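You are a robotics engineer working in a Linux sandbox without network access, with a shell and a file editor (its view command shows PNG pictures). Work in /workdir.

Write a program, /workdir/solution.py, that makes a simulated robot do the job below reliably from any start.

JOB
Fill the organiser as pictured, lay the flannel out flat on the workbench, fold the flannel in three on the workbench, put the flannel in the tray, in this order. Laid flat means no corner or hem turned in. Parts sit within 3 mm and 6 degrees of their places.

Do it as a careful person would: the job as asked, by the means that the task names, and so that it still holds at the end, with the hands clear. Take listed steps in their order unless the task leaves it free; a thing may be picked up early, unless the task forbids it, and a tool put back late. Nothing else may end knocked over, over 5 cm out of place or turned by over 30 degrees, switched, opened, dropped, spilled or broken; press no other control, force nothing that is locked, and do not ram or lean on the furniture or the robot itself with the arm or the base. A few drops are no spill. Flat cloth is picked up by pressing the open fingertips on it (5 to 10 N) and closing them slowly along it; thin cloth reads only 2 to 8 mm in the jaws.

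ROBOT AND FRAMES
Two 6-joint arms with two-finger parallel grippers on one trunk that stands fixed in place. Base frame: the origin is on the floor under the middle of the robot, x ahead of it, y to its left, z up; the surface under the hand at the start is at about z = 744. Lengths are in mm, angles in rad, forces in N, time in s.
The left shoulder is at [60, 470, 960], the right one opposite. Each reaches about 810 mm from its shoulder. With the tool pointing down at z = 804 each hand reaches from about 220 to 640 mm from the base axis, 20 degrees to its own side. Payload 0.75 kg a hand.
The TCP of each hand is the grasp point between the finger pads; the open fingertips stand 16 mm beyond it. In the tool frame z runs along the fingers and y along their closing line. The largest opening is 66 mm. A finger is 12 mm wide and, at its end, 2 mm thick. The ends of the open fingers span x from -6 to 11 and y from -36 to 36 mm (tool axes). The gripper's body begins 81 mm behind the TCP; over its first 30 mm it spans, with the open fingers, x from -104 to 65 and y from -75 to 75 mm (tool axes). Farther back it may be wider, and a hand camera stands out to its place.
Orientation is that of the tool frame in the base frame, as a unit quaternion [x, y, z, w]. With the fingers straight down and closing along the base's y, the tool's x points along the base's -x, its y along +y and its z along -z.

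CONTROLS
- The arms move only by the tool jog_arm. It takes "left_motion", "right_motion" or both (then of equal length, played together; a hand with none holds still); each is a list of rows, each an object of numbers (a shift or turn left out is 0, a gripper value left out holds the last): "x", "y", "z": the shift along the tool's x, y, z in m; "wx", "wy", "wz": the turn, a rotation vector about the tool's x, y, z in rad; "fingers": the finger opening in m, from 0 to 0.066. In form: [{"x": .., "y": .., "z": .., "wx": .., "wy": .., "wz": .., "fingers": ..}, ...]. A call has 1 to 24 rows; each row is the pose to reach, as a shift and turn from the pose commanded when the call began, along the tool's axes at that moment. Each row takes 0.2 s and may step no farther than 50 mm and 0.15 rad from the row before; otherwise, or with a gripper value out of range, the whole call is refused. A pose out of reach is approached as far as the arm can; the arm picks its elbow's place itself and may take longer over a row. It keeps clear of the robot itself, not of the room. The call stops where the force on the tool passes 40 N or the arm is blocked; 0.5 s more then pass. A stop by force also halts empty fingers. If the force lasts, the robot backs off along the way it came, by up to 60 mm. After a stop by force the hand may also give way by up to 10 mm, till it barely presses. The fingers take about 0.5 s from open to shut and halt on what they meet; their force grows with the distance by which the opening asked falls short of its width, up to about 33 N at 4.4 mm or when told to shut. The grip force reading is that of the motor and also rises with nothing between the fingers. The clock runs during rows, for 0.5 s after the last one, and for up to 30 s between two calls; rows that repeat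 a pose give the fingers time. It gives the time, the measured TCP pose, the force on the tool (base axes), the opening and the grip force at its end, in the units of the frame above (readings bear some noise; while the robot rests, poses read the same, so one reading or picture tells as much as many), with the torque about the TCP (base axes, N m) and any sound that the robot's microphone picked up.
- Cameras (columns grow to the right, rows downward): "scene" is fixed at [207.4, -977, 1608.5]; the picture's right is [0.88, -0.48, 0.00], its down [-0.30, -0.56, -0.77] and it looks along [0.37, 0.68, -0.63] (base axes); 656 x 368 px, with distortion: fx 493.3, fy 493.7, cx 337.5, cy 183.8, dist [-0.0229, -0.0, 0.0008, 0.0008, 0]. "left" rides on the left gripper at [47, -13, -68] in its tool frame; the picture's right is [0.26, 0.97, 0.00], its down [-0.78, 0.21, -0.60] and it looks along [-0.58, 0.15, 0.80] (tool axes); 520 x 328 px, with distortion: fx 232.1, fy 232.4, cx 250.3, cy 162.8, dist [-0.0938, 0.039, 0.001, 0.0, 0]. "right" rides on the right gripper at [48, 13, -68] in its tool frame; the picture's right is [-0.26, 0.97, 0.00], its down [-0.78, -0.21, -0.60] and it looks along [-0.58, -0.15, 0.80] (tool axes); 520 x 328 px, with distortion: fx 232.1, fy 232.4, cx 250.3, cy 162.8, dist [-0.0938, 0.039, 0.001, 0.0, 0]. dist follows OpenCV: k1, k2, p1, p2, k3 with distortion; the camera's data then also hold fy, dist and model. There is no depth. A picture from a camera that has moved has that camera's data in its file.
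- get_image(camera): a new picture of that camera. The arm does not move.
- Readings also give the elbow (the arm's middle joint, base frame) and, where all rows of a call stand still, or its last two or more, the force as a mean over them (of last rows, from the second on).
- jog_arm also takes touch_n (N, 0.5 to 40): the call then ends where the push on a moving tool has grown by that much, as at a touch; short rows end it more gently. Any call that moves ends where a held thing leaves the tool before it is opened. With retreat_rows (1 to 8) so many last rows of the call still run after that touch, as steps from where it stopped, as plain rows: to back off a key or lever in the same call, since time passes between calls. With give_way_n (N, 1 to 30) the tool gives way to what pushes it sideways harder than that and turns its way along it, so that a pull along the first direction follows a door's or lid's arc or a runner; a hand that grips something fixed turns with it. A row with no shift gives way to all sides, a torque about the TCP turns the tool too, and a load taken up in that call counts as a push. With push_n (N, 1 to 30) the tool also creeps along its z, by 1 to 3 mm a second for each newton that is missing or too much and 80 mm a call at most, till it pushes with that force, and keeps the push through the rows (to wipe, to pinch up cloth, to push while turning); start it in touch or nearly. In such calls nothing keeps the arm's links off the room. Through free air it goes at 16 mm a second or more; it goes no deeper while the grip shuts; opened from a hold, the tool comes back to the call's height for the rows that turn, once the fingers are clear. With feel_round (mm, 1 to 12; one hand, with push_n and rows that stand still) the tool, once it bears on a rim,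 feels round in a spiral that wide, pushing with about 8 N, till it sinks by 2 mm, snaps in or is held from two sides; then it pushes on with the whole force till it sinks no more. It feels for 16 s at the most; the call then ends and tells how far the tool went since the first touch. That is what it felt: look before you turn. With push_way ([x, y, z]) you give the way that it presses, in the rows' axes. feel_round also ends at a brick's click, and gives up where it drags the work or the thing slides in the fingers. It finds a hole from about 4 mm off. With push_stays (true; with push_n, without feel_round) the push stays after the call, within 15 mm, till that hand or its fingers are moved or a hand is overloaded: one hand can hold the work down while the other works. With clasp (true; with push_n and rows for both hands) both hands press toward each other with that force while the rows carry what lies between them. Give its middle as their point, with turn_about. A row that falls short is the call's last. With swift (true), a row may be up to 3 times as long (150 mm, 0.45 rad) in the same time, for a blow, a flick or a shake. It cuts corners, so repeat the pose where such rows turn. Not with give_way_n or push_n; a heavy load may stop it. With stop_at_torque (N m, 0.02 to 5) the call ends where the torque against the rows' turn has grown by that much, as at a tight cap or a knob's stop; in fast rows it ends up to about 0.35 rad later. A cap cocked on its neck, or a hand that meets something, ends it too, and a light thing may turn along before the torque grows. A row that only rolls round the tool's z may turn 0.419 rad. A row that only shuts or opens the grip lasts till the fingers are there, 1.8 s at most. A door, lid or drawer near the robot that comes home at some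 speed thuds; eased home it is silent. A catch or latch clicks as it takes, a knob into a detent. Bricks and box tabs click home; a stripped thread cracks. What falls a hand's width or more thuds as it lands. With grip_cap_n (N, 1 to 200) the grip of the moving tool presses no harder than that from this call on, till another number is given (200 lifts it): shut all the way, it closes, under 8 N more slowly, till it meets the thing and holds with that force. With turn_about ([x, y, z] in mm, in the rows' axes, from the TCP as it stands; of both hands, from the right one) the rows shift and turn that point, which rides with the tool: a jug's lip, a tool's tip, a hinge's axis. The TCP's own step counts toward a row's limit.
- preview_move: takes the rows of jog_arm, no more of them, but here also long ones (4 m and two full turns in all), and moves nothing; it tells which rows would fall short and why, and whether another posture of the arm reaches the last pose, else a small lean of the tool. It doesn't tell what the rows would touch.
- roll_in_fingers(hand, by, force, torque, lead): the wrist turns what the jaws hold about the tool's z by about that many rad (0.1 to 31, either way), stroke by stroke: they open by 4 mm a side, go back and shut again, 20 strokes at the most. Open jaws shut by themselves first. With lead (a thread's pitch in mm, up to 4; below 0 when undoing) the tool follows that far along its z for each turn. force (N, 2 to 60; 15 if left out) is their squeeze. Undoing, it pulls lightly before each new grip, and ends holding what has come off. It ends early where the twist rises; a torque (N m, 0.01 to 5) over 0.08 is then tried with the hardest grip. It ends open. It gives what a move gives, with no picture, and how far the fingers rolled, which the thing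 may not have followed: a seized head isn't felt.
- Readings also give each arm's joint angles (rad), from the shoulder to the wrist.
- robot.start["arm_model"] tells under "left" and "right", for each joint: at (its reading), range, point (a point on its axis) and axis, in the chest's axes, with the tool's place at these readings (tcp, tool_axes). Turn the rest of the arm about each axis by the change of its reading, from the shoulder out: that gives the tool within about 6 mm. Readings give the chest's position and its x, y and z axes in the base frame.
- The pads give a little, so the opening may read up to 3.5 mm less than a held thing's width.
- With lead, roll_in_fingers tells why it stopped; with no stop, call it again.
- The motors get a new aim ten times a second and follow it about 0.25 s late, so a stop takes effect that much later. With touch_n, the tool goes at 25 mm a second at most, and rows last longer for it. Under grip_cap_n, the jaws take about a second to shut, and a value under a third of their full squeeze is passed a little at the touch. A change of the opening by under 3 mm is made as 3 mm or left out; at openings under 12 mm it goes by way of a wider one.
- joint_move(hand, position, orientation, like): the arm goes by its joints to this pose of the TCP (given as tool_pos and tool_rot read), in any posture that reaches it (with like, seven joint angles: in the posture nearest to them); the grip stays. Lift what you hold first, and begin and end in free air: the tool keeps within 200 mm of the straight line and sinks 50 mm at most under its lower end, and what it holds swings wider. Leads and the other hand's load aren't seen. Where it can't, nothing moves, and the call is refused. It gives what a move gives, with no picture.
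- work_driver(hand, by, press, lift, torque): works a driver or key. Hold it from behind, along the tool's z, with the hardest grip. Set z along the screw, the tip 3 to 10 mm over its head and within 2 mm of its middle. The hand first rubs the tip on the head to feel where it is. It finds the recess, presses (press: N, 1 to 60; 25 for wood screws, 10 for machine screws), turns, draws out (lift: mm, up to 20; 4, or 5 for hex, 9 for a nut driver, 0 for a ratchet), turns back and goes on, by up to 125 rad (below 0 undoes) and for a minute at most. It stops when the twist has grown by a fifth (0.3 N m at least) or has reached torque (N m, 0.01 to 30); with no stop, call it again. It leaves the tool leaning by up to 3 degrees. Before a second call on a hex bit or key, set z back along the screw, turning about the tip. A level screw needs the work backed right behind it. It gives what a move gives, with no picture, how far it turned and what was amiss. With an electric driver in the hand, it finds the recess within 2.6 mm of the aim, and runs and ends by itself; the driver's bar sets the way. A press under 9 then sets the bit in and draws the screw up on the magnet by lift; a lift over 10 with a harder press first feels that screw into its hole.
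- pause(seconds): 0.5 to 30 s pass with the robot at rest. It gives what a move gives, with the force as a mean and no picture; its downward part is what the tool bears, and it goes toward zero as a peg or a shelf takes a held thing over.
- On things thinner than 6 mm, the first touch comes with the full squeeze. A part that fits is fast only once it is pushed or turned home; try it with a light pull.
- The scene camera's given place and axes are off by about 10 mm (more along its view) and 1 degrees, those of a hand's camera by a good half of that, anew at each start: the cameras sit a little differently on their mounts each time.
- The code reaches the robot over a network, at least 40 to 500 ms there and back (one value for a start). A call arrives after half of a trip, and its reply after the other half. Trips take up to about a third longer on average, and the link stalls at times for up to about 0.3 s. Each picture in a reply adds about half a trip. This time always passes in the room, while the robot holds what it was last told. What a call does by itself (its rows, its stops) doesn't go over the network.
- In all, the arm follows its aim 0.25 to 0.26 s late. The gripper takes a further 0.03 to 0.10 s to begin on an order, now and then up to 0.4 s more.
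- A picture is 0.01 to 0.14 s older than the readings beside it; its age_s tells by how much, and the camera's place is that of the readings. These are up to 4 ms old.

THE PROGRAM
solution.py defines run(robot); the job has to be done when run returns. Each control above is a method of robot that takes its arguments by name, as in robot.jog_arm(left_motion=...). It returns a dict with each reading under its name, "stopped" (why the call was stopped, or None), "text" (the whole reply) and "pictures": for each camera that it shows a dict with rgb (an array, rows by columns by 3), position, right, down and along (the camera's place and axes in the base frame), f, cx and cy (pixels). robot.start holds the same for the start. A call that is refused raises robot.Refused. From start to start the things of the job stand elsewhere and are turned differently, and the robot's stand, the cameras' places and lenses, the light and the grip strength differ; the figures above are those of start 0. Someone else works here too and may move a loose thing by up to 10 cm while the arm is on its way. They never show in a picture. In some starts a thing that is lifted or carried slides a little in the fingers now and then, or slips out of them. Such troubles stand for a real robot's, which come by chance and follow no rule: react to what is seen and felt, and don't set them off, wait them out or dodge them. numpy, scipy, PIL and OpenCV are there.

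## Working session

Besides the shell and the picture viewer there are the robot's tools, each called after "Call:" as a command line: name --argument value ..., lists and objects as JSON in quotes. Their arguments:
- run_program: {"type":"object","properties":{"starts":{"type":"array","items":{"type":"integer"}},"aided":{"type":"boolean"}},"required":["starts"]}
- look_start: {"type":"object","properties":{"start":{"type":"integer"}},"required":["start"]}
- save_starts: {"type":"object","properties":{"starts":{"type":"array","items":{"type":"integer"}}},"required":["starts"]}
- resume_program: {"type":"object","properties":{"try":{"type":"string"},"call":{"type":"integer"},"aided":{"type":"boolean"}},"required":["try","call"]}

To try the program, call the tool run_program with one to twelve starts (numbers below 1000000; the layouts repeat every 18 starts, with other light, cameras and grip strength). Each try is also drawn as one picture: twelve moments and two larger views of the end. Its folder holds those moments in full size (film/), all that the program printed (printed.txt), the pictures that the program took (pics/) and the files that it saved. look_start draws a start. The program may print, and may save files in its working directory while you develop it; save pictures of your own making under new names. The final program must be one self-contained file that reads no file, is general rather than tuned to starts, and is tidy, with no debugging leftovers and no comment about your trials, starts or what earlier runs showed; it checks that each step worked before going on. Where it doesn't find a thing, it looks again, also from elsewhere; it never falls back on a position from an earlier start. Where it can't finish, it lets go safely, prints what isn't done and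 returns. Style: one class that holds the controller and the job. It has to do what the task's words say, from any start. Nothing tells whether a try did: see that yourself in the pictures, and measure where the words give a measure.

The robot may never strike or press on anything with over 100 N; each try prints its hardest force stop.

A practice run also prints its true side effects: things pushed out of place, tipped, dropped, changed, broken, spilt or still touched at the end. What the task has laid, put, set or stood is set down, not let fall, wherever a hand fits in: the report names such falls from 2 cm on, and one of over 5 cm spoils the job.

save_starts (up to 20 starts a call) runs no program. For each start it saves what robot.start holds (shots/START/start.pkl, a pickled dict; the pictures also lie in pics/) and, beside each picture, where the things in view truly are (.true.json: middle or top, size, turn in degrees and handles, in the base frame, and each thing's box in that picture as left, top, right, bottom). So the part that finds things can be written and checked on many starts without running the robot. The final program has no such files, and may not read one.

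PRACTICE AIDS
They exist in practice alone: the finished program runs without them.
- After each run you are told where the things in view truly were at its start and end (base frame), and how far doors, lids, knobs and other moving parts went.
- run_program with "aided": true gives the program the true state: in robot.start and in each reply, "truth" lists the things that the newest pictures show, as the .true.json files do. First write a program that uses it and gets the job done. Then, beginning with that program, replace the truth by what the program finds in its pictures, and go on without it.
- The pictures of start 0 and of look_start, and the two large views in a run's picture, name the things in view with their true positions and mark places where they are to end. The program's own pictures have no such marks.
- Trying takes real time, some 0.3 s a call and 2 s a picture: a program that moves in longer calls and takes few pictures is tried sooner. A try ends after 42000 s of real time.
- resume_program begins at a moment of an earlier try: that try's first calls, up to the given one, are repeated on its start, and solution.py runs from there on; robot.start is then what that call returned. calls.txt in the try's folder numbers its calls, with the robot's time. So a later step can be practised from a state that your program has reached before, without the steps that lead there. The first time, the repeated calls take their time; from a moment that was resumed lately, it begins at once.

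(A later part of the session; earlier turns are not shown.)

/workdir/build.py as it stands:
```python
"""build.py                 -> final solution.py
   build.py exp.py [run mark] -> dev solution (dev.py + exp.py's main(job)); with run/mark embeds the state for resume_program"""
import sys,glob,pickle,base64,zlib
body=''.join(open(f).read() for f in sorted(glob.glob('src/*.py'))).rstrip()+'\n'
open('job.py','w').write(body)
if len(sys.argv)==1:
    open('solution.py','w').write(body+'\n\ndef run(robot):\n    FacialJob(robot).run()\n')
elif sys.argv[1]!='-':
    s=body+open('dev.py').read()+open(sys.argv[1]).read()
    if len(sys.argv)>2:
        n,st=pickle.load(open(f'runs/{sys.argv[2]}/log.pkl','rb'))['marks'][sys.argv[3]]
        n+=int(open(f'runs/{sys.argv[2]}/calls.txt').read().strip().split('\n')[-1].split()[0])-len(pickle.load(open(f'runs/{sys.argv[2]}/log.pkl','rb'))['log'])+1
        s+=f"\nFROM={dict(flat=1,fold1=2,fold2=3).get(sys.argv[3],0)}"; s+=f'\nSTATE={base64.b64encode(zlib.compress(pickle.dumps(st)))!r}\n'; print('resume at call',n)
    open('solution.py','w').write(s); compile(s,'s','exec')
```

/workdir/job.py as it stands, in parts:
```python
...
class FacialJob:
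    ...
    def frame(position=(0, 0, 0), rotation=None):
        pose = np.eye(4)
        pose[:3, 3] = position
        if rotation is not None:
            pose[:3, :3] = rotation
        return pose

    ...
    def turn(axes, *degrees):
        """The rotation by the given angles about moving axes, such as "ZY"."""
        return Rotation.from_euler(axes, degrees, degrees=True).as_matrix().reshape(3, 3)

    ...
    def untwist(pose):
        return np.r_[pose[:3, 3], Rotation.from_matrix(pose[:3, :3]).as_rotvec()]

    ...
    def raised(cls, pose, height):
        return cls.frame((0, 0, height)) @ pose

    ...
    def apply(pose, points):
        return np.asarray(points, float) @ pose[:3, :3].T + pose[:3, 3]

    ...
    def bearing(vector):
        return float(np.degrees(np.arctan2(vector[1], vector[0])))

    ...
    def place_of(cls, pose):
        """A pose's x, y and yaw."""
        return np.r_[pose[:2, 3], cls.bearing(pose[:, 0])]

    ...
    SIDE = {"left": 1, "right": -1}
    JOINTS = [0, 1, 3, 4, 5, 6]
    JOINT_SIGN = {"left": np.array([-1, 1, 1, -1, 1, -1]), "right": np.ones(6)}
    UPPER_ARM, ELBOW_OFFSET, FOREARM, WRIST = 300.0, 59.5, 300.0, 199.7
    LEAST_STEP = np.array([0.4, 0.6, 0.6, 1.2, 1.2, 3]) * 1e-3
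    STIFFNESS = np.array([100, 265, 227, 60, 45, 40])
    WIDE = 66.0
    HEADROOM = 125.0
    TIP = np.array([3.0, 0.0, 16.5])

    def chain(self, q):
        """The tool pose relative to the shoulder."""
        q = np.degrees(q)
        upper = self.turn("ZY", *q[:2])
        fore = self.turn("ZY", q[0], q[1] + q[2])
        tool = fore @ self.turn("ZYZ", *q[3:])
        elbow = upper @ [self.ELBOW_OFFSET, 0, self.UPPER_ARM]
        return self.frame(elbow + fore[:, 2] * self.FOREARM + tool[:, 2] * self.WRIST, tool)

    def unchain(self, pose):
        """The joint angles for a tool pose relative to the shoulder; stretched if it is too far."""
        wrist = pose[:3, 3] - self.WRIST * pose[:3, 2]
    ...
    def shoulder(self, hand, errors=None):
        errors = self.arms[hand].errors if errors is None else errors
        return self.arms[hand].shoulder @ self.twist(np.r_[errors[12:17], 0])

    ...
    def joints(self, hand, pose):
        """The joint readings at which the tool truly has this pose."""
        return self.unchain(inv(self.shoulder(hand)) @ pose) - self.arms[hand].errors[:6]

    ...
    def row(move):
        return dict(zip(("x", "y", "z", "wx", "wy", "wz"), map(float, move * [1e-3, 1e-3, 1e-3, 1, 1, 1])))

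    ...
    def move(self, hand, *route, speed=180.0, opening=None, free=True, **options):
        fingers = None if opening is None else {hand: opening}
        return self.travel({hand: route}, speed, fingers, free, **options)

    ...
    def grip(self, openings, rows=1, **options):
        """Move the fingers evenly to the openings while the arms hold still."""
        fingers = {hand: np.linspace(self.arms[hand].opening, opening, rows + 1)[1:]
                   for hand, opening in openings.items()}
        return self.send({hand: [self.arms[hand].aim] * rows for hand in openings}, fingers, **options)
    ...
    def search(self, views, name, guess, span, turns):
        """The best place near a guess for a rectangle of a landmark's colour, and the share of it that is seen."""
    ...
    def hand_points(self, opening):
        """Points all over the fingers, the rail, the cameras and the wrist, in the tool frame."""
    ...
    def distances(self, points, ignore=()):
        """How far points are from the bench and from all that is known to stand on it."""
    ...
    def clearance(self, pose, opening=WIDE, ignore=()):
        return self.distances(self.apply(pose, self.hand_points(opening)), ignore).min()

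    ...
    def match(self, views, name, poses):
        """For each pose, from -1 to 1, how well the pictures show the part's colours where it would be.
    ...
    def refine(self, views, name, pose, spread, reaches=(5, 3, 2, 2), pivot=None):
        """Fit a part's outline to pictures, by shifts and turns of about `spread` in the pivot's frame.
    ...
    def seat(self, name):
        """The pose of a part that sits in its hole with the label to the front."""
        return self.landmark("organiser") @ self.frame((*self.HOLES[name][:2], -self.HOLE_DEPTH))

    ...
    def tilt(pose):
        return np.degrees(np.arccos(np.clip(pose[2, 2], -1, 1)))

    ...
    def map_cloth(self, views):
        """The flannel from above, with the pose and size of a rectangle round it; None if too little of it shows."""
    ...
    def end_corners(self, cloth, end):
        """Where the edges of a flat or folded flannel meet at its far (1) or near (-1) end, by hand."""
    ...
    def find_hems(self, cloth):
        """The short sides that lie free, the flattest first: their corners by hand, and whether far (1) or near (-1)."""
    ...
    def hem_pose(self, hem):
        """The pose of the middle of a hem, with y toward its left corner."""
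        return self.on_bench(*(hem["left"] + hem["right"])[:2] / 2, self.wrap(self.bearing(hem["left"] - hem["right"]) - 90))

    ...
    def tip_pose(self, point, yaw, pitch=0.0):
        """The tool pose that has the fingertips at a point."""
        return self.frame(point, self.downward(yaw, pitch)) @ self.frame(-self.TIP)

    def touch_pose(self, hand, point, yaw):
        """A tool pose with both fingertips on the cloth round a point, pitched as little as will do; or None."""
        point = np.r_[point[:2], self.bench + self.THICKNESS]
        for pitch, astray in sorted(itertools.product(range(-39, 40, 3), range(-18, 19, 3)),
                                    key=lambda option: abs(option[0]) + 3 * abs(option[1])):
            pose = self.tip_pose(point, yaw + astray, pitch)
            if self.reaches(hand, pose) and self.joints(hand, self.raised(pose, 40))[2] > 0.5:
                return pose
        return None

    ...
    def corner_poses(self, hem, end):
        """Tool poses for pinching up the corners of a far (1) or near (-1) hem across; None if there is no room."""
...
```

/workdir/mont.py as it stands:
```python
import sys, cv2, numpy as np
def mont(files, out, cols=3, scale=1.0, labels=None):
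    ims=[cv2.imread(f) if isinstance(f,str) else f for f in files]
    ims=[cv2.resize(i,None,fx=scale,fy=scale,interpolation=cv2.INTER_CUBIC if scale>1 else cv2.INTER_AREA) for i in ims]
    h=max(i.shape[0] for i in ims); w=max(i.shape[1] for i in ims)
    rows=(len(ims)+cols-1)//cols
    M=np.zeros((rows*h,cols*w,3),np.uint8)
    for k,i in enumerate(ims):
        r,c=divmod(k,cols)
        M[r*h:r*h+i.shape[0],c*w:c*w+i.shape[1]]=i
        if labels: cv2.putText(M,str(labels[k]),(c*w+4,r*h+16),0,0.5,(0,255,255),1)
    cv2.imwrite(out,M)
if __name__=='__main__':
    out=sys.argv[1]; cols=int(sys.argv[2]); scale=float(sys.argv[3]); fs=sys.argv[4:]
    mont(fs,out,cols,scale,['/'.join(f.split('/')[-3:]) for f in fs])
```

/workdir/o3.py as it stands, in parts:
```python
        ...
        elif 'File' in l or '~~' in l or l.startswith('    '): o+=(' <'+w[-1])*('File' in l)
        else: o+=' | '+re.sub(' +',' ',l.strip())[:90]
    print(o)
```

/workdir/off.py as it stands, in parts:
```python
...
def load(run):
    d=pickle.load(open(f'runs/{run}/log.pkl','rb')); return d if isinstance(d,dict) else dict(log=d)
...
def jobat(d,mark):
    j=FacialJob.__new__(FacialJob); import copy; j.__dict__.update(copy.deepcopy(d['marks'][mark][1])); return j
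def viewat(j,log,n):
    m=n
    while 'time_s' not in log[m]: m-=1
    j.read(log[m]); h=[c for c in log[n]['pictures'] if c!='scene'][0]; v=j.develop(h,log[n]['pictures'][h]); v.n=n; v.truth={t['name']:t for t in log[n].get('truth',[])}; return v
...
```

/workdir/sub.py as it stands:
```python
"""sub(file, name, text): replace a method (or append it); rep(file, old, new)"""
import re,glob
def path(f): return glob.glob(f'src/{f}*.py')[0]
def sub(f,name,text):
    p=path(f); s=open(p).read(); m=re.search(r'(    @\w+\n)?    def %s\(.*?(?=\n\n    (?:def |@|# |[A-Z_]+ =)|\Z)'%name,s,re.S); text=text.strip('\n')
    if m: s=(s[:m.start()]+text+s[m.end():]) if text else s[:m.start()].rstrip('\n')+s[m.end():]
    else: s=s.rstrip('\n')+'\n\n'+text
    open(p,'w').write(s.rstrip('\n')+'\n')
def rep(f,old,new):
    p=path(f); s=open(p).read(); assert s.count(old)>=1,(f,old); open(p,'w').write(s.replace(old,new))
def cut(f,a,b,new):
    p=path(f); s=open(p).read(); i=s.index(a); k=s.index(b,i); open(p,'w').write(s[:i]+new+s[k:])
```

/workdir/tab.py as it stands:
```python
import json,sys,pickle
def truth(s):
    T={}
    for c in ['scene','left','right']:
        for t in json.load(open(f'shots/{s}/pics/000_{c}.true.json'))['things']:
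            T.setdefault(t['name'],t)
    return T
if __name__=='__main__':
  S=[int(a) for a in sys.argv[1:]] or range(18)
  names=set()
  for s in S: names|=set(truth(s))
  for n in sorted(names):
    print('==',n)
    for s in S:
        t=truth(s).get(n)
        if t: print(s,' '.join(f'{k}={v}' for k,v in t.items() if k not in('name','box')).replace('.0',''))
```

```bash
cd /workdir && python3 o3.py 038
```

```text
== start39 L3: cle(t90) REPOS@53 L0.16 cle(t89) REPOS@78 cle. ton. ser. lab-4(2)/-3 TURN cla. cup. S0.52 eye. [290: 227x245 .41 h57]
  lane 440,-10,-2 slr [306: 235x245 .46 h51] sll [322: 235x246 .48 h50] sll [338: 234x244 .48 h50] sll [354: 234x244 .48 h49] sll [370: 236x248 .49 h49] sll [386: 236x246 .48 h49] sll [402: 234x246 .48 h48] | Not done: lay the flannel out flat; fold it in three; put it in the tray (the flannel woul | 1/0 1/179 1/1 1/0 2/0/17/-3 0/2 x-208,-216,-153,-76
== start40 L4: cle. ton. ser. cla L0.1 cla. cup. eye. [238: 226x245 .41 h57]
  lane 440,94,-2 sll [254: 233x247 .46 h50] | [call 261] STOPPED stopped in row 8 (left hand): the held thing left the tool; the command P2.7/3.9 [281: 398x248 .98 h16] flat(-3 1 -12 3 6) | [call 287] REACH (row 4: the arm would meet the robot's body; short by 4.0 mm and 0.0 rad | [call 289] REACH (row 3: the arm would meet the robot's body; short by 3.0 mm and 0.0 rad P3.6/0.0 [303: 399x249 1.0 h16] | [call 309] REACH (row 4: the arm would meet the robot's body; short by 3.0 mm and 0.0 rad | [call 311] REACH (row 3: the arm would meet the robot's body; short by 3.0 mm and 0.0 rad P4.5/3.3 [328: 276x252 0.7 h24] fold1(-114 -120 2 5 4) P3.9/3.3 [353: 144x260 .37 h30] fold2(-126 -124 9 5 5) P8.7 [386: 149x272 .36 h36] tray(1 8 15 22 16)-11.3,-21.4 | The job is done. | 1/-1 1/-1 1/-1 1/3 1/0 1/-1 x-123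,95,99,-136
== start41 L5: cle. ton. ser. lab-5(3)/-3 TURN cla. cup. eye. lab4(2)/3 TURN [247: 226x245 .41 h58]
  lane 462,178,-2 sll [263: 235x244 .45 h54] P3.2/6.0 [290: 329x243 .82 h15] sll [306: 398x246 1.0 h11] flat(3 4 -2 1 6) | [call 312] REACH (row 4: the arm would meet the robot's body; short by 8.0 mm and 0.0 rad P2.6/4.2 [332: 279x251 .71 h23] fold1(-113 -114 1 2 10) sll [348: 278x254 .71 h22] sll [364: 278x252 .71 h22] sll [380: 278x254 .71 h23] sll [396: 278x254 .71 h23] fold2(10 10 -1 3 8) sll [412: 276x252 0.7 h23] sll [428: 275x254 .69 h23] sll [444: 273x253 .69 h23] sll [460: 273x254 .69 h23] sll [476: 271x252 .69 h23] sll [492: 272x252 .69 h23] sll [508: 271x252 .69 h23] | Not done: lay the flannel out flat; fold it in three; put it in the tray (the flannel woul | 1/-1 0/-1 1/2 1/1 1/0 1/-1 x-46,-14,139,101
== start44 L8: cle. ton(t90) REPOS@83 ton. ser. lab-4(2)/-3 TURN cla. cup. eye. [264: 226x244 .41 h56]
  lane 511,76,-2 sll [280: 235x245 .46 h52] P4.6/4.4 [304: 396x248 1.0 h12] sll [320: 405x246 1.0 h11] flat(5 3 1 -1 5) | [call 328] STOPPED stopped in row 6 (right hand): the held thing left the tool; the comman P2.6/2.6 [348: 272x256 .69 h21] fold1(-123 -131 3 6 5) P2.9/3.5 [373: 139x262 .35 h37] fold2(-130 -141 15 9 8) sll [391: 138x264 .35 h37] tray(0 -7 16 14 5)29.1,315.3 P8.6 [424: 154x279 .36 h35] tray(-6 16 22 20 17)11.6,-5.9 slr [440: 156x277 .37 h37] tray(1 15 24 24 16)-4.9,-10.3 | The job is done. | 0/-1 1/-1 1/1 1/-1 1/0 1/0 x101,-141,-110,128
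== start46 L10: cle. ton. ser. lab-5(3)/-3 TURN cla. cup. eye REPOS@207 eye. [260: 227x246 .41 h56]
  lane 431,75,-2 sll [276: 234x244 .44 h53] P3.0/6.3 [300: 399x248 1.0 h15] flat(-1 1 -11 3 7) | [call 306] REACH (row 4: the arm would meet the robot's body; short by 5.0 mm and 0.0 rad | [call 308] REACH (row 3: the arm would meet the robot's body; short by 4.0 mm and 0.0 rad P3.6/0.0 [322: 396x246 1.0 h18] | [call 327] REACH (row 5: the arm would meet the robot's body; short by 8.0 mm and 0.0 rad | [call 329] REACH (row 2: the arm would meet the robot's body; short by 10.0 mm and 0.0 rad | [call 331] REACH (row 1: the arm would meet the robot's body; short by 7.0 mm and 0.017 ra P0.0/0.0 [345: 396x248 1.0 h18] | [call 351] REACH (row 3: the arm would meet the robot's body; short by 6.0 mm and 0.0 rad | [call 353] REACH (row 4: the arm would meet the robot's body; short by 5.0 mm and 0.0 rad P0.0/0.0 [367: 396x246 1.0 h18] | [call 373] REACH (row 6: the arm would meet the robot's body; short by 3.0 mm and 0.0 rad | [call 375] REACH (row 9: the arm would meet the robot's body; short by 4.0 mm and 0.0 rad P0.0/0.0 | [call 379] REACH (row 4: the arm is stretched; short by 3.0 mm and 0.0 rad | [call 382] REACH (row 1: the arm would meet the robot's body; short by 27.0 mm and 0.0 rad [390: 394x248 1.0 h18] fold1(4 -2 3 -5 9) flat(1 -5 3 -5 9) | [call 391] REACH (row 9: the arm is stretched; short by 8.0 mm and 0.035 rad D-0.,-0./0.0 | [call 397] REACH (row 3: joint 5 at its end (1 is at the shoulder); short by 19.0 mm and 0 [406: 396x246 1.0 h18] | [call 407] REACH (row 6: joint 5 at its end (1 is at the shoulder); short by 23.0 mm and 0 D-0.,-0./0.0 | [call 411] REACH (row 10: joint 5 at its end (1 is at the shoulder); short by 9.0 mm and 0 | [call 417] REACH (row 9: joint 5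 at its end (1 is at the shoulder); short by 11.0 mm and 0 [427: 396x248 1.0 h18] | [call 433] REACH (row 3: the arm would meet the robot's body; short by 9.0 mm and 0.0 rad | [call 435] REACH (row 2: the arm would meet the robot's body; short by 6.0 mm and 0.017 ra P0.0/2.4 [449: 399x249 1.0 h14] | [call 454] REACH (row 4: the arm would meet the robot's body; short by 6.0 mm and 0.0 rad | [call 456] REACH (row 2: the arm would meet the robot's body; short by 10.0 mm and 0.0 rad | [call 458] REACH (row 1: the arm would meet the robot's body; short by 4.0 mm and 0.0 rad P0.0/0.0 [472: 399x248 1.0 h14] fold1(3 -3 1 -9 7) flat(0 -6 1 -9 7) | [call 477] REACH (row 9: the arm would meet the robot's body; short by 5.0 mm and 0.0 rad | [call 479] REACH (row 6: the arm would meet the robot's body; short by 5.0 mm and 0.0 rad | [call 481] REACH (row 4: joint 5 at its end (1 is at the shoulder); short by 37.0 mm and 0 P0.0/0.0 | [call 489] REACH (row 14: joint 5 at its end (1 is at the shoulder); short by 5.0 mm and 0 [496: 398x249 1.0 h14] | [call 501] REACH (row 4: the arm would meet the robot's body; short by 15.0 mm and 0.0 rad | [call 504] REACH (row 2: the arm would meet the robot's body; short by 10.0 mm and 0.017 r | [call 507] REACH (row 1: the arm would meet the robot's body; short by 6.0 mm and 0.017 ra P0.0/0.0 [520: 399x249 1.0 h14] | [call 525] REACH (row 5: the arm would meet the robot's body; short by 13.0 mm and 0.0 rad | [call 527] REACH (row 2: the arm would meet the robot's body; short by 7.0 mm and 0.0 rad | [call 529] REACH (row 2: the arm would meet the robot's body; short by 4.0 mm and 0.0 rad P0.0/0.0 | [call 535] REACH (row 2: joint 5 at its end (1 is at the shoulder); short by 18.0 mm and 0 | [call 536] REACH (row 8: the arm would meet the robot's body;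 short by 10.0 mm and 0.07 ra [547: 400x247 1.0 h14] | [call 552] REACH (row 3: the arm would meet the robot's body; short by 4.0 mm and 0.0 rad | [call 554] REACH (row 1: the arm would meet the robot's body; short by 5.0 mm and 0.0 rad | [call 556] REACH (row 1: the arm would meet the robot's body; short by 5.0 mm and 0.0 rad P0.0/0.0 [570: 400x249 1.0 h14] fold1(3 -2 2 -9 7) | Not done: fold it in three; put it in the tray (the flannel would not stay neatly folded). | 1/-1 0/178 2/2 0/-2 1/0 2/-1 x-224,-217,171,152
== start52 L16: cle. ton. ser. lab-4(3)/-3 TURN cla. cup. eye. [294: 227x246 .41 h56]
  lane 430,54,0 sll [312: 234x246 .46 h50] P4.0/6.0 [336: 400x249 .99 h12] flat(1 5 -10 3 6) | [call 342] REACH (row 3: the arm would meet the robot's body; short by 6.0 mm and 0.0 rad P0.0/0.0 [357: 403x247 .99 h11] | [call 363] REACH (row 5: the arm would meet the robot's body; short by 5.0 mm and 0.0 rad | [363] anchor refused it found no way there; nothing moved | [call 364] REACH (row 1: the arm would meet the robot's body; short by 7.0 mm and 0.017 ra | [364] anchor refused it found no way there; nothing moved P0.0/2.5 | [365] anchor refused it found no way there; nothing moved | [366] anchor refused it found no way there; nothing moved [378: 406x248 .99 h16] sll [394: 400x252 .96 h13] P4.3/5.0 [419: 293x252 .73 h18] fold1(-108 -108 -0 1 6) sll [435: 289x258 .72 h18] P4.3/5.5 | [call 448] STOPPED stopped in row 8 (right hand): the arm was blocked (arm near the robot' | [call 448] REACH (row 8: the arm would meet the robot's body; short by 5.0 mm and 0.0 rad [467: 146x256 .37 h36] fold2(-130 -133 7 2 3) P8.1 [501: 159x274 .37 h43] tray(19 -2 -2 21 14)-6.5,-11.3 | The job is done. | 1/-1 0/-2 1/1 1/0 1/0 1/1 x-130,101,103,-137
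```

```bash
cd /workdir && sed -i "s/        else: o+=' | '+re.sub/        elif 'REACH' in l: o+=' R'+('body' if 'body' in l else 'str' if 'stretched' in l else 'j'+l.split('joint ')[-1][0])\n        elif 'left the tool' in l: o+=' left'\n        else: o+=' | '+re.sub/" o3.py && sed -n '/inspected cup/,/inspected eye/p' runs/038_start39/out.txt | sed -E 's/ +/ /g'; python3 - <<'E'
from off import *
L=load('038_start39')['log']; last=None
for n,r in enumerate(L):
    for t in r.get('truth',[]):
        if t['name']=='mask mixing cup':
            s=(t['centre'],t['tilt'])
            if s!=last: print(n,s,end='; ')
            last=s
E
```

```text
[234] inspected cup [321.8 173.8 767.1] 0
[235] plan -20 -140 27.7 8.5
[237] last look 0.46 [-0.4 0.3 0. ]
[239] carry 67
[243] held 1 0.83 [ 0.4 0.7 1.2 0.6 -0.5 0.1] 49.0
[243] hole 43 0.96 [ 0.3 -0.1]
[243] hole 43 0.96 [-0. -0.]
[245] at [0.3 0.7 3. ]
[246] in [-0.6 -0.1 -3.5]
[247] in [ 5.8 4.1 -12.1]
[248] held 1 0.58 [-2.1 -1.2 0. -3.3 4. 0. ] 49.0
[249] in [ 4.4 5.2 -13.1]
[255] seat cup 0.52 [-0.2 -0. -1.1] 0.4 2
[261] inspected eye balm [420.6 368.1 766. ] 0
0 ([321.0, 180.0, 767.0], 0); 239 ([320.0, 179.0, 767.0], 0); 240 ([320.0, 178.0, 833.0], 0); 241 ([502.0, 254.0, 835.0], 0); 242 ([502.0, 254.0, 834.0], 0); 244 ([503.0, 254.0, 795.0], 1); 245 ([502.0, 254.0, 794.0], 1); 246 ([501.0, 253.0, 788.0], 2); 247 ([504.0, 255.0, 782.0], 17); 249 ([503.0, 255.0, 783.0], 15); 250 ([504.0, 255.0, 782.0], 17); 
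```

```bash
cd /workdir && python3 - <<'E'
import glob,re,numpy as np,collections
np.set_printoptions(precision=1,suppress=True,linewidth=200)
D=collections.defaultdict(list)
for f in sorted(glob.glob('runs/0[23][3-9]_*/out.txt')):
    ins=[]
    for l in open(f):
        w=re.sub(r'[\[\],]',' ',l).split()
        if len(w)>1 and w[1]=='in' and w[2]!='tray': ins.append([float(x) for x in w[2:5]])
        if len(w)>1 and w[1]=='seat' and len(ins)>1: D[w[2]].append((np.hypot(*ins[-2][:2]),ins[-2][2],np.hypot(*ins[-1][:2]),ins[-1][2],float(w[-6])*100,float(w[-3]),float(w[-2]))); ins=[]
for k,v in D.items():
    v=np.array(v); print(k,len(v),v.min(0),np.median(v,0),v.max(0))
print(np.array(D['cup']).T)
E
sed -n '/def hull/,/def seek/p' src/50_parts.py | head -120
```

```text
cleanser 19 [  0.2 -15.7   0.4 -15.6  75.   -0.2   0.2] [  0.8 -14.9   1.  -14.9  82.    0.9   0.6] [  1.2 -13.9   2.3 -13.7  85.    1.7   1.6]
toner 19 [  0.2 -15.7   0.1 -15.8  62.   -1.8   0.8] [  0.7 -14.9   1.  -14.6  71.   -0.4   1.8] [  1.3 -14.3   1.8 -14.1  78.    0.5   2.3]
serum 21 [  0.3 -15.3   0.2 -15.9  25.   -0.8   0.3] [  0.8 -14.1   1.  -14.1  77.    0.    0.6] [ 4.4  1.4  4.6  1.2 84.   1.3  1.7]
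clay 18 [  0.4 -15.7   0.4 -16.6  72.   -0.3   1.1] [  0.8 -15.4   1.3 -15.7  78.    0.8   1.9] [  1.5 -14.6   2.3 -14.1  83.    1.3   2.1]
cup 18 [  0.5 -17.4   0.2 -17.6  52.   -1.1   0.4] [  1.1 -14.9   1.2 -16.4  75.    0.8   0.8] [  7.1 -12.1   6.8 -13.1  85.    1.8   1.3]
eye 16 [  0.3 -15.7   0.2 -15.7  60.   -1.2   0.2] [  0.6 -14.6   0.6 -15.1  67.   -0.1   0.6] [  1.3 -13.8   2.8 -13.7  71.    1.4   1.3]
[[  1.6   0.9   1.1   1.2   0.5   1.    1.1   0.5   1.6   1.    1.7   0.5   7.1   1.3   1.3   1.    0.9   1.4]
 [-14.7 -15.1 -15.1 -14.7 -15.3 -14.3 -17.4 -14.4 -14.8 -15.1 -14.8 -14.5 -12.1 -15.5 -14.8 -15.4 -15.1 -14.9]
 [  2.8   0.9   1.3   1.    0.7   1.5   1.4   0.2   1.6   1.5   0.8   0.5   6.8   1.1   0.7   0.7   1.3   1.4]
 [-13.8 -16.4 -16.7 -16.3 -16.6 -15.8 -15.9 -16.5 -16.9 -15.3 -17.6 -15.8 -13.1 -15.3 -17.1 -17.1 -15.6 -17.2]
 [ 76.   73.   74.   81.   80.   74.   76.   81.   77.   64.   68.   85.   52.   79.   67.   78.   74.   70. ]
 [ -0.    0.9   0.9   0.5  -0.    1.3   0.7   1.7   1.3  -0.3   0.7   0.7  -1.1   0.9   0.9   0.7   1.8   0.8]
 [  0.9   0.5   0.5   0.5   0.7   1.3   0.7   0.4   1.    0.8   1.2   0.7   0.4   0.9   1.3   0.8   0.7   0.8]]
    def hull(self, view, name, pose, colour, sunk=0):
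        """The corners of the outline of a part's section in a picture: in the part's frame, and as pixels."""
        heights, radii = np.array(self.SHAPES[name][colour], float).T
        shown = np.maximum(heights, sunk)[:, None]
        points = self.around(colour, np.arange(0, 360, 3), shown, np.interp(shown, heights, radii))[0].reshape(-1, 3)
        pixels = self.project(view, self.apply(pose, points)).clip(-1e4, 1e4)
        corners = cv2.convexHull(pixels.astype(np.float32), returnPoints=False)[:, 0]
        return points[corners], pixels[corners]

    def uncovered(self, view, covers):
        """The clear pixels of a picture, less those of the given (name, pose, colour) sections."""
        hidden = np.zeros(view.clear.shape, np.uint8)
        for name, pose, colour in covers:
            pixels = self.hull(view, name, pose, colour, self.sunk(name))[1]
            cv2.fillConvexPoly(hidden, np.round(pixels).astype(np.int32), 1)
        return view.clear * (1 - cv2.dilate(hidden, np.ones((3, 3), np.uint8)))

    def sunk(self, name):
        return self.HOLE_DEPTH * (name in self.seated)

    def in_front(self, view, name, pose):
        """The sections of other parts that stand nearer to the camera than a part at this pose."""
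        return [(other, place, colour) for other, place in self.parts.items() for colour in self.SHAPES[other]
                if other != name and norm((place - view.camera)[:2, 3]) < norm((pose - view.camera)[:2, 3])]

    def trace(self, view, name, pose, reach):
        """Find a part's edges within so many pixels of where they are expected.

        Gives rows of (point in the part's frame, pixel found, normal), and how many were looked for.
        """
        rows, count = [], 0
        eye = self.apply(inv(pose), view.camera[:3, 3])[2]
        order = sorted(self.SHAPES[name].items(), key=lambda item: max(item[1][0][0] - eye, eye - item[1][-1][0]))
        covers = self.in_front(view, name, pose)
        offsets = np.arange(-reach - 2, reach + 2.1, 0.5)
        for colour, _ in order:
            clear = self.uncovered(view, covers)
            covers.append((name, pose, colour))
            corners = np.concatenate(self.hull(view, name, pose, colour, self.sunk(name)), axis=1)
            sides = np.roll(corners, -1, 0) - corners
            marks = np.r_[0, np.cumsum(norm(sides[:, 3:], axis=1))]
            shares, k = np.modf(np.interp(np.arange(0, marks[-1], 2.0), marks, np.arange(len(marks))))
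            k = k.astype(int) % len(corners)
            points = corners[k, :3] + sides[k, :3] * shares[:, None]
            pixels, normals = self.project(view, self.apply(pose, points)), self.unit(sides[k, :2:-1] * [1, -1])
            lines = pixels[:, None] + normals[:, None] * offsets[:, None]
            rgb, hue, usable = (self.sample(image, lines) for image in (view.rgb, self.hue(view, colour), clear))
            strength = (norm(rgb[:, 4:-2] - rgb[:, 2:-4], axis=-1) * (usable[:, 3:-3] > 0.99))
            liking = np.clip(0.3 + 0.5 * (hue[:, :-6] - hue[:, 6:]), 0, 1) / (1 + (offsets[3:-3] / reach) ** 2)
            nearby = np.abs(np.arange(strength.shape[1]) - (np.sqrt(strength) * liking).argmax(1)[:, None]) <= 2
            found, rise = self.peaks(strength * nearby, offsets[3:-3])
            in_view = usable[:, np.abs(offsets) <= 1.5].min(1) > 0.99
            rows.append(np.c_[points, pixels + normals * found[:, None], normals][in_view & (rise > 5)])
            count += (0.2 + 0.8 * in_view).sum()
        return np.concatenate(rows), count

    def refine(self, views, name, pose, spread, reaches=(5, 3, 2, 2), pivot=None):
        """Fit a part's outline to pictures, by shifts and turns of about `spread` in the pivot's frame.

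        Gives the pose and the share of the outline that fits.
        """
        pivot = self.frame(pose[:3, 3]) if pivot is None else pivot
        change, spread = np.zeros(6), np.maximum(spread, 1e-5)

        def moved(x):
            return pivot @ self.twist(x) @ inv(pivot) @ pose

        def misfit(x):
            place = moved(x)
            return np.concatenate([((self.project(view, self.apply(place, rows[:, :3])) - rows[:, 3:5])
                                    * rows[:, 5:]).sum(1) for view, (rows, _) in zip(views, traces)]) / reach

        for reach in reaches:
            traces = [self.trace(view, name, moved(change), reach) for view in views]
            change = self.solve(misfit, change, 0.3, spread)[0]
        return moved(change), (np.abs(misfit(change)) * reach < 1).sum() / (sum(count for _, count in traces) + 10)

    def read_label(self, views, name, pose):
        """Turn a part's pose about its axis till its label faces -x. Also gives the doubt, in degrees."""
        colour, rings = next(iter(self.SHAPES[name].items()))
        angles = np.arange(360.0)
        z = np.arange(self.sunk(name) + 3, self.LABELS[name][0][1] - 1.5, 0.5)[:, None]
        model = sum(lighter * ((low <= z) & (z < high) & (np.abs(angles - 180) <= half))
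                    for low, high, half, lighter in self.LABELS[name])
        model = cv2.GaussianBlur(model, (0, 0), 2, sigmaY=1.6)
        points, normals = self.around(colour, angles, z, rings[1][1])
        misfit = np.zeros(360)

        def turned(seen, pattern):
            return np.fft.irfft((np.fft.rfft(seen) * np.fft.rfft(pattern).conj()).sum(0))

        for view in views:
            place = self.refine([view], name, pose, (1, 1, 0, 0, 0, 0), (3, 2))[0]
            pixels = self.project(view, self.apply(place, points))
            toward = self.apply(inv(place), view.camera[:3, 3]) - points
            weight = (np.clip((self.unit(toward * [1, 1, 0]) * normals).sum(-1) - 0.25, 0, 0.5)
                      * self.sample(self.uncovered(view, self.in_front(view, name, place)), pixels))
            seen, pattern, matt = np.log(self.sample(view.rgb, pixels).min(-1) + 20), model, 1
            if colour == "white":
                matt = np.clip((self.unit(toward) * normals).sum(-1) * 2.5 - 0.45, 0, 0.7)
                shade = [cv2.blur(image, (1, 21)) for image in (seen * weight, weight + 1e-6, model)]
                seen, pattern = (seen - shade[0] / shade[1]).clip(-0.3, 0.2), model - shade[2]
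            else:
                tint = np.hypot(self.sample(view.red, pixels), self.sample(view.blue, pixels))
                seen = np.clip(1.6 - tint / 18, 0, 1) * np.clip((seen - 4.3) * 2.5, 0, 1) * model.max()
            misfit += turned(weight * matt ** 2, pattern ** 2) - 2 * turned(weight * matt * seen, pattern)
        best, square = misfit.argmin(), colour == self.SQUARE
        rivals = angles[misfit < misfit[best] + 0.004 * (pattern ** 2).sum()]
        return (pose @ self.frame(rotation=self.turn("Z", round(best / 90) * 90 if square else best)),
                np.abs(self.wrap(rivals - best, 180 if square else 360)).max())
```

```bash
cd /workdir && python3 - <<'E'
import glob,re,numpy as np,collections
D=collections.defaultdict(list)
for f in sorted(glob.glob('runs/0[23][3-9]_*/out.txt')):
    for l in open(f):
        w=re.sub(r'[\[\],]',' ',l).split()
        if len(w)>1 and w[1]=='inspected': n=w[2]
        if len(w)>1 and w[1]=='held': D[n,prev=='in'].append(round(float(w[3])*100))
        if len(w)>1: prev=w[1]
for k,v in D.items(): print(k,sorted(v)[:4],np.median(v),end='; ')
E
cat > t29.py <<'E'
from off import *
import re,itertools
for run in sys.argv[1:]:
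    d=load(run); log=d['log']; j=jobat(d,'filled'); j.parts={}; j.seated=[]; o=run[4:]
    for l in open(f'runs/{run}/out.txt'):
        m=re.match(r'\[(\d+)\] seat ([a-z ]+) 0',l)
        if m:
            n,name=int(m[1]),m[2]; seat=j.seat(name); j.parts[name]=seat; j.seated.append(name); V=[viewat(j,log,k) for k in (n-2,n) if log[k].get('pictures')]
            pose,share=j.refine(V,name,seat,(3,3,3,.03,.03,.05))
            F=[j.refine(V,name,seat@j.frame((0,0,14),j.turn('ZYZ',a,12,-a))@j.frame((0,0,-11)),(3,3,3,.1,.1,.05)) for a in range(0,360,60)]
            p,s=max(F,key=lambda f:f[1]-9*(j.tilt(f[0])<6)); o+=f' {name[:3]} {share:.2f}/{s:.2f}@{j.tilt(p):.0f}'
    print(o)
E
echo; python3 t29.py 038_start39 038_start40 038_start46
```

```text
('cleanser', False) [56, 70, 72, 73] 76.5; ('cleanser', True) [70, 70, 71, 72] 74.0; ('toner', False) [57, 61, 61, 61] 64.0; ('toner', True) [59, 60, 61, 63] 67.0; ('serum', False) [55, 57, 58, 60] 65.5; ('serum', True) [55, 56, 59, 59] 63.0; ('clay', False) [62, 66, 67, 68] 70.5; ('clay', True) [61, 61, 63, 63] 67.0; ('cup', False) [75, 75, 77, 78] 80.5; ('cup', True) [58, 65, 66, 68] 73.5; ('eye', False) [62, 62, 64, 64] 68.0; ('eye', True) [62, 62, 62, 63] 69.0; 
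start39 cle 0.84/0.45@13 ton 0.72/0.48@13 ser 0.78/0.54@11 ser 0.79/0.52@11 cla 0.77/0.58@7 cup 0.50/0.62@12 eye 0.67/0.72@8
start40 cle 0.81/0.42@10 ton 0.68/0.53@12 ser 0.77/0.50@11 cla 0.80/0.61@11 cup 0.78/0.80@1 eye 0.69/0.65@9
start46 cle 0.82/0.46@11 ton 0.73/0.47@7 ser 0.82/0.53@10 ser 0.80/0.54@10 cla 0.80/0.63@11 cup 0.73/0.72@2 eye 0.71/0.63@6
```

```bash
cd /workdir && cat > e17.py <<'E'

def main(j):
    h='right'; arm=j.arms[h]; P=j.hand_points(66); R=[]
    j.move(h,j.tip_pose((380,-100,j.bench+150),90))
    for z in (3,110,400):
        for yaw,pitch in [(180,0),(135,0),(135,-24),(90,0),(45,0),(0,0)]:
            out=[]
            for y in (-250,-180,-110,-50,0,60):
                poses=[j.tip_pose((x,y,j.bench+z),yaw,pitch) for x in np.arange(330,100,-10)]
                t=j.robot.preview_move(right_motion=[j.row(j.untwist(inv(arm.aim)@p)) for p in poses])['text']
                m=re.search(r"short: row (\d+)",t); k=int(m[1])-1 if m else 22
                Q=j.apply(poses[k],P); q=Q[Q[:,0].argmin()]; R.append((z,yaw,pitch,y,poses[k],t))
                out.append(f"{330-10*k}{'b' if 'body' in t else '?'}({q[0]:.0f},{q[1]:.0f})")
            print(z,yaw,pitch,*out)
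    print(R[9][-1])
    pickle.dump(R,open('R.pkl','wb'))
E
python3 build.py e17.py 038_start40 surveyed
```

```text
resume at call 29
```

Call:
resume_program --try "038_start40" --call 29

```text
start 40: the program ran to its end; ended at 83 s after 109 calls; force stops 0; side effects: none; picture: runs/039_start40/film.png
truly, at the start (base frame, mm): cleanser bottle middle [408.0, 318.0, 800.0], turned -91.0 degrees; rose toner flask middle [411.0, 468.0, 798.0], turned -91.0 degrees; serum dropper bottle middle [289.0, 482.0, 795.0], turned -61.0 degrees; clay mask pot middle [345.0, 393.0, 779.0], turned 2.0 degrees; mask mixing cup middle [297.0, 298.0, 777.0], turned -156.0 degrees; eye balm pot middle [338.0, 501.0, 777.0], turned -177.0 degrees; flannel middle [476.0, 96.0, 765.0], its own corners [[493.0, 3.0, 751.0], [489.0, 74.0, 751.0], [525.0, 277.0, 759.0], [619.0, 53.0, 752.0]], 41% lying open; workbench top [626.0, 43.0, 748.0], turned -91.0 degrees; cloth tray top [432.0, -193.0, 752.0], turned -103.0 degrees; tray middle [432.0, -193.0, 758.0], turned -103.0 degrees; facial kit board middle [444.0, 393.0, 752.0], turned -91.0 degrees
truly, at the end (base frame, mm): cleanser bottle middle [408.0, 318.0, 800.0], turned -91.0 degrees; rose toner flask middle [411.0, 468.0, 798.0], turned -91.0 degrees; serum dropper bottle middle [289.0, 482.0, 795.0], turned -61.0 degrees; clay mask pot middle [345.0, 393.0, 779.0], turned 2.0 degrees; mask mixing cup middle [297.0, 298.0, 777.0], turned -156.0 degrees; eye balm pot middle [338.0, 501.0, 777.0], turned -177.0 degrees; flannel middle [476.0, 96.0, 765.0], its own corners [[493.0, 3.0, 751.0], [489.0, 74.0, 751.0], [525.0, 277.0, 759.0], [619.0, 53.0, 752.0]], 41% lying open; workbench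 top [626.0, 43.0, 748.0], turned -91.0 degrees; cloth tray top [432.0, -193.0, 752.0], turned -103.0 degrees; tray middle [432.0, -193.0, 758.0], turned -103.0 degrees; facial kit board middle [444.0, 393.0, 752.0], turned -91.0 degrees; facial organiser middle [539.0, 390.0, 769.0], turned -91.0 degrees
```

```bash
cd /workdir && cut -c1-400 runs/039*/out.txt; python3 - <<'E'
from off import *
L=load('038_start46')['log']
ims=[L[0]['pictures']['scene']['rgb'][...,::-1]]
mont(ims,'tmp/a.png',1,1)
E
```

```text
3 180 0 200b(85,-227) 200b(85,-157) 200b(85,-87) 200b(85,-27) 200b(85,23) 200b(85,83)
3 135 0 230b(132,-185) 230b(132,-115) 230b(132,-45) 230b(132,15) 230b(132,65) 230b(132,125)
3 135 -24 210b(151,-223) 210b(151,-153) 210b(151,-83) 210b(151,-23) 210b(151,27) 210b(151,87)
3 90 0 230b(155,-219) 230b(155,-149) 230b(155,-79) 230b(155,-19) 230b(155,31) 230b(155,91)
3 45 0 230b(167,-228) 230b(167,-158) 230b(167,-88) 230b(167,-28) 230b(167,22) 230b(167,82)
3 0 0 200b(138,-274) 200b(138,-204) 200b(138,-134) 200b(138,-74) 200b(138,-24) 200b(138,36)
110 180 0 110?(-5,-227) 110?(-5,-157) 110?(-5,-87) 110?(-5,-27) 110?(-5,23) 110?(-5,83)
110 135 0 110?(12,-185) 110?(12,-115) 110?(12,-45) 110?(12,15) 110?(12,65) 110?(12,125)
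110 135 -24 110?(51,-223) 110?(51,-153) 110?(51,-83) 110?(51,-23) 110?(51,27) 110?(51,87)
110 90 0 110?(35,-219) 110?(35,-149) 110?(35,-79) 110?(35,-19) 110?(35,31) 330?(255,91)
110 45 0 110?(47,-228) 110?(47,-158) 110?(47,-88) 110?(47,-28) 110?(47,22) 110?(47,82)
110 0 0 110?(48,-274) 110?(48,-204) 110?(48,-134) 110?(48,-74) 110?(48,-24) 110?(48,36)
400 180 0 110?(-5,-227) 110?(-5,-157) 110?(-5,-87) 330?(215,-27) 330?(215,23) 330?(215,83)
400 135 0 110?(12,-185) 110?(12,-115) 110?(12,-45) 330?(232,15) 330?(232,65) 330?(232,125)
400 135 -24 110?(51,-223) 110?(51,-153) 110?(51,-83) 330?(271,-23) 330?(271,27) 330?(271,87)
400 90 0 110?(35,-219) 110?(35,-149) 110?(35,-79) 330?(255,-19) 330?(255,31) 330?(255,91)
400 45 0 110?(47,-228) 110?(47,-158) 110?(47,-88) 330?(267,-28) 330?(267,22) 330?(267,82)
400 0 0 110?(48,-274) 110?(48,-204) 110?(48,-134) 330?(268,-74) 330?(268,-24) 330?(268,36)
right hand would fall short: row 11, 12, 13, 14, 15, 16, 17, 18, 19, 20, 21, 22, 23 (row 11: the arm would meet the robot's body; short by 12.0 mm and 0.0 rad; no clear posture reaches the last pose from here)
```

```bash
cd /workdir && cat > e17.py <<'E'

def main(j):
    h='right'; arm=j.arms[h]
    j.move(h,j.tip_pose((380,-100,j.bench+150),90))
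    for o,opts in [(50,[(135,0),(135,-12),(135,-24),(135,-36),(153,0),(153,-24),(180,0),(180,-24),(90,0),(0,0),(0,-24),(0,24)]),(0,[(135,0),(90,0)])]:
        j.grip({h:o})
        for yaw,pitch in opts:
            out=[]
            for z in (715,730,745,760,780,800,820):
                poses=[j.tip_pose((x,-80,z),yaw,pitch) for x in np.arange(270,150,-5)]
                t=j.robot.preview_move(right_motion=[j.row(j.untwist(inv(arm.aim)@p)) for p in poses])['text']
                m=re.search(r"short: row (\d+)",t); out.append(275-5*int(m[1]) if m else 0)
            print(o,yaw,pitch,*out)
E
python3 build.py e17.py 038_start40 surveyed; python3 - <<'E'
from off import *
for run in ('038_start40','038_start41','038_start46','038_start52'):
    L=load(run)['log']; k=0
    for n,r in enumerate(L):
        if "robot's body" in r.get('text','') and 'time_s' in r and (k<2 or n==448):
            k+=1
            for h in ('left','right'):
                if h+' hand out of' in r['text']: print(run,n,h,r[h+'_tool_pos'])
E
```

```text
resume at call 29
038_start40 287 right [245.7, -7.7, 768.6]
038_start40 289 right [245.8, -7.3, 768.5]
038_start41 312 right [249.3, 71.6, 754.7]
038_start46 306 right [235.5, -53.6, 765.7]
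038_start46 308 right [235.6, -53.5, 765.8]
038_start52 342 right [239.6, -78.3, 762.4]
038_start52 363 left [238.9, 137.5, 763.2]
038_start52 448 right [230.2, -48.8, 781.8]
```

Call:
resume_program --try "038_start40" --call 29

```text
start 40: the program ran to its end; ended at 83 s after 101 calls; force stops 0; side effects: none; picture: runs/040_start40/film.png
truly, at the start (base frame, mm): cleanser bottle middle [408.0, 318.0, 800.0], turned -91.0 degrees; rose toner flask middle [411.0, 468.0, 798.0], turned -91.0 degrees; serum dropper bottle middle [289.0, 482.0, 795.0], turned -61.0 degrees; clay mask pot middle [345.0, 393.0, 779.0], turned 2.0 degrees; mask mixing cup middle [297.0, 298.0, 777.0], turned -156.0 degrees; eye balm pot middle [338.0, 501.0, 777.0], turned -177.0 degrees; flannel middle [476.0, 96.0, 765.0], its own corners [[493.0, 3.0, 751.0], [489.0, 74.0, 751.0], [525.0, 277.0, 759.0], [619.0, 53.0, 752.0]], 41% lying open; workbench top [626.0, 43.0, 748.0], turned -91.0 degrees; cloth tray top [432.0, -193.0, 752.0], turned -103.0 degrees; tray middle [432.0, -193.0, 758.0], turned -103.0 degrees; facial kit board middle [444.0, 393.0, 752.0], turned -91.0 degrees
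truly, at the end (base frame, mm): cleanser bottle middle [408.0, 318.0, 800.0], turned -91.0 degrees; rose toner flask middle [411.0, 468.0, 798.0], turned -91.0 degrees; serum dropper bottle middle [289.0, 482.0, 795.0], turned -61.0 degrees; clay mask pot middle [345.0, 393.0, 779.0], turned 2.0 degrees; mask mixing cup middle [297.0, 298.0, 777.0], turned -156.0 degrees; eye balm pot middle [338.0, 501.0, 777.0], turned -177.0 degrees; flannel middle [476.0, 96.0, 765.0], its own corners [[493.0, 3.0, 751.0], [489.0, 74.0, 751.0], [525.0, 277.0, 759.0], [619.0, 53.0, 752.0]], 41% lying open; workbench top [626.0, 43.0, 748.0], turned -91.0 degrees; cloth tray top [432.0, -193.0, 752.0], turned -103.0 degrees; tray middle [432.0, -193.0, 758.0], turned -103.0 degrees; facial kit board middle [444.0, 393.0, 752.0], turned -91.0 degrees; facial organiser middle [539.0, 390.0, 769.0], turned -91.0 degrees
```

```bash
cd /workdir && cut -c1-400 runs/040*/out.txt
```

```text
50 135 0 265 240 240 230 225 215 205
50 135 -12 225 225 220 220 215 210 200
50 135 -24 215 215 210 210 210 200 195
50 135 -36 200 200 200 200 200 195 195
50 153 0 270 225 225 225 220 205 195
50 153 -24 195 195 195 195 195 195 190
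50 180 0 270 215 205 205 195 190 185
50 180 -24 175 175 175 175 180 180 180
50 90 0 250 250 245 225 220 215 205
50 0 0 235 235 230 195 190 185 180
50 0 -24 270 270 270 270 225 205 190
50 0 24 190 185 170 175 180 180 180
0 135 0 265 240 240 210 205 195 185
0 90 0 250 250 245 200 195 190 180
```

View /workdir/tmp/a.png

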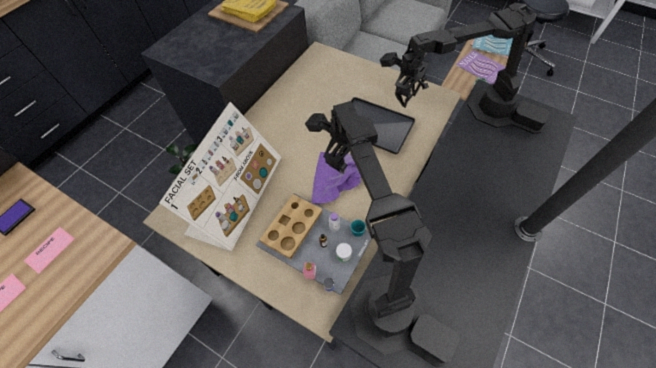

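```bash
cd /workdir && python3 - <<'E'
from sub import *
sub('20','reaches','''
    def clears_deck(self, hand, pose):
        """Whether the hand keeps off the deck that the arms stand on, both truly and as the robot reads it."""
        places = inv(self.arms[hand].shoulder) @ pose, self.chain(self.joints(hand, pose))
        return all((self.apply(place, self.CORNERS)[:, ::2] > self.DECK_EDGE).any(1).all() for place in places)

    def reaches(self, hand, pose):
        """Whether the pose lies clear of the joints' limits, of a stretched elbow or wrist and of the robot itself."""
        q, limits = self.joints(hand, pose), self.arms[hand].limits
        body = self.apply(pose, [(0, 0, 0), (0, 0, -self.WRIST), (-30, 0, -110)]) - self.arms[hand].shoulder[:3, 3]
        return bool(np.all(q > limits[:, 0] + 0.07) and np.all(q < limits[:, 1] - 0.07)
                    and 0.4 < q[2] < 2.62 and q[4] > 0.35 and abs(q[3]) < 1.9
                    and norm(body[:, :2], axis=1).min() > 150 and self.clears_deck(hand, pose))
''')
rep('20','''    TIP = np.array([3.0, 0.0, 16.5])
''','''    TIP = np.array([3.0, 0.0, 16.5])
    # The hand's outermost corners in the tool frame, and x and z of the deck's upper edge from the shoulders.
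    CORNERS = [(x, side * y, z) for side in (-1, 1)
               for x, y, z in [(-20, 75, -81), (16, 75, -81), (65, 24, -68), (-106, 23, -92), (-15, 50, -45), (3, 30, 16)]]
    DECK_EDGE = (115.0, -115.0)
''')
rep('80','''            if self.reaches(hand, pose) and self.joints(hand, self.raised(pose, 40))[2] > 0.5:
''','''            if (self.reaches(hand, pose) and self.joints(hand, self.raised(pose, 40))[2] > 0.5
                    and self.clears_deck(hand, self.frame((-12, 0, -25)) @ pose)):
''')
E
python3 build.py - && cat > t30.py <<'E'
from off import *
for run,mark,k in [('038_start39','spread3',4),('038_start41','fold2',6),('038_start46','flat',2),('038_start52','flat',2)]:
    d=load(run); log=d['log']; j=jobat(d,mark); j.say=lambda *a:0
    j.cloth=j.map_cloth([viewat(j,log,n) for n in d['keep'][k][2]]); end=-1 if mark=='flat' else 1
    hem=j.find_hems(j.cloth)[0][0] if 'spread' in mark else j.end_corners(j.cloth,end); frame=j.hem_pose(hem); print(run,j.corner_poses(hem,end) is not None)
    for hand,side in j.SIDE.items():
        point = hem[hand] - 9 * (end * frame[:3, 0] + side * frame[:3, 1]); pose=j.touch_pose(hand,point,j.bearing(frame[:, 0]) - side * (90 - 45 * end))
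        if pose is None: print(hand,point,None); continue
        P=j.hand_points(50); D=j.distances(j.apply(pose,P),['bench']); names=list(j.places)+list(j.parts)
        print(hand,point,round(180-j.tilt(pose)),round(D.min()),P[D.argmin()],[n for n in names if j.distances(j.apply(pose,P),['bench',n]).min()>D.min()+.01])
E
python3 t30.py
```

```text
038_start39 False
left [456.4 108.4 740.2] 0 -4 [ 8.  27.1 16.7] ['board']
right [ 455.2 -119.   740.2] 0 133 [-112.  -23.  -92.] ['leaflet']
038_start41 False
left [531.  288.7 731.9] 0 25 [11.2 34.   0.7] ['board']
right [525.   62.9 731.9] None
038_start46 True
left [245.3 171.2 746. ] 12 39 [ 13.6 -39.2 -11.3] ['board']
right [244.8 -58.6 746. ] 12 54 [ 65.  -8. -68.] ['tray']
038_start52 True
left [238.  147.9 735.8] 18 60 [ 65. -24. -68.] ['board']
right [247.  -82.3 735.8] 18 45 [ 26.2 -30.5 -39.3] ['tray']
```

```bash
cd /workdir && cat > t31.py <<'E'
from off import *
import glob
d=load('038_start41'); j=jobat(d,'fold2'); h='right'; print(j.arms[h].errors[:6]*100,j.arms[h].limits[1]*100, j.place_of(j.front), j.places['tray'])
for x in (545,525,505):
  for p in (30,36,42,45):
    pose=j.tip_pose((x,63,j.bench+3),45,-p); print(x,p,j.joints(h,pose)[1:3]*100,round(j.clearance(pose,50,['bench'])),end='; ')
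  print()
E=[]
for f in glob.glob('runs/03[68]*'):
    j=jobat(load(f[5:]),'surveyed'); E.append([j.arms[h].errors[:6]*100 for h in j.HANDS])
print(np.array(E)[:,1,1],np.array(E)[:,1,2],np.array(E).std(0))
E
python3 t31.py
```

```text
[-1.2 -0.6  1.1  3.2 -0.7 -3.5] [-181.5  122.2] [249.7 304.6  -1.5] [424.  -92.3   6.7]
545 30 [144.2  18.5] -3; 545 36 [130.6  50.3] -4; 545 42 [121.1  74.9] -5; 545 45 [118.5  83.1] -6; 
525 30 [135.2  36.9] -2; 525 36 [120.6  70.9] -2; 525 42 [114.5  88.7] -4; 525 45 [112.7  95.4] -6; 
505 30 [122.1  63.5] 0; 505 36 [113.7  85.2] -2; 505 42 [109.2  99.9] -4; 505 45 [107.9 105.8] -4; 
[-1.  -0.4 -0.7 -1.  -0.7 -0.6  0.  -0.5  0.1  0.1] [ 0.7  1.3  0.6  1.1  0.5  1.1 -0.6  0.9 -0.3 -0.3] [[1.2 0.2 0.6 3.9 2.4 2.2]
 [0.5 0.4 0.6 2.6 2.2 3.4]]
```

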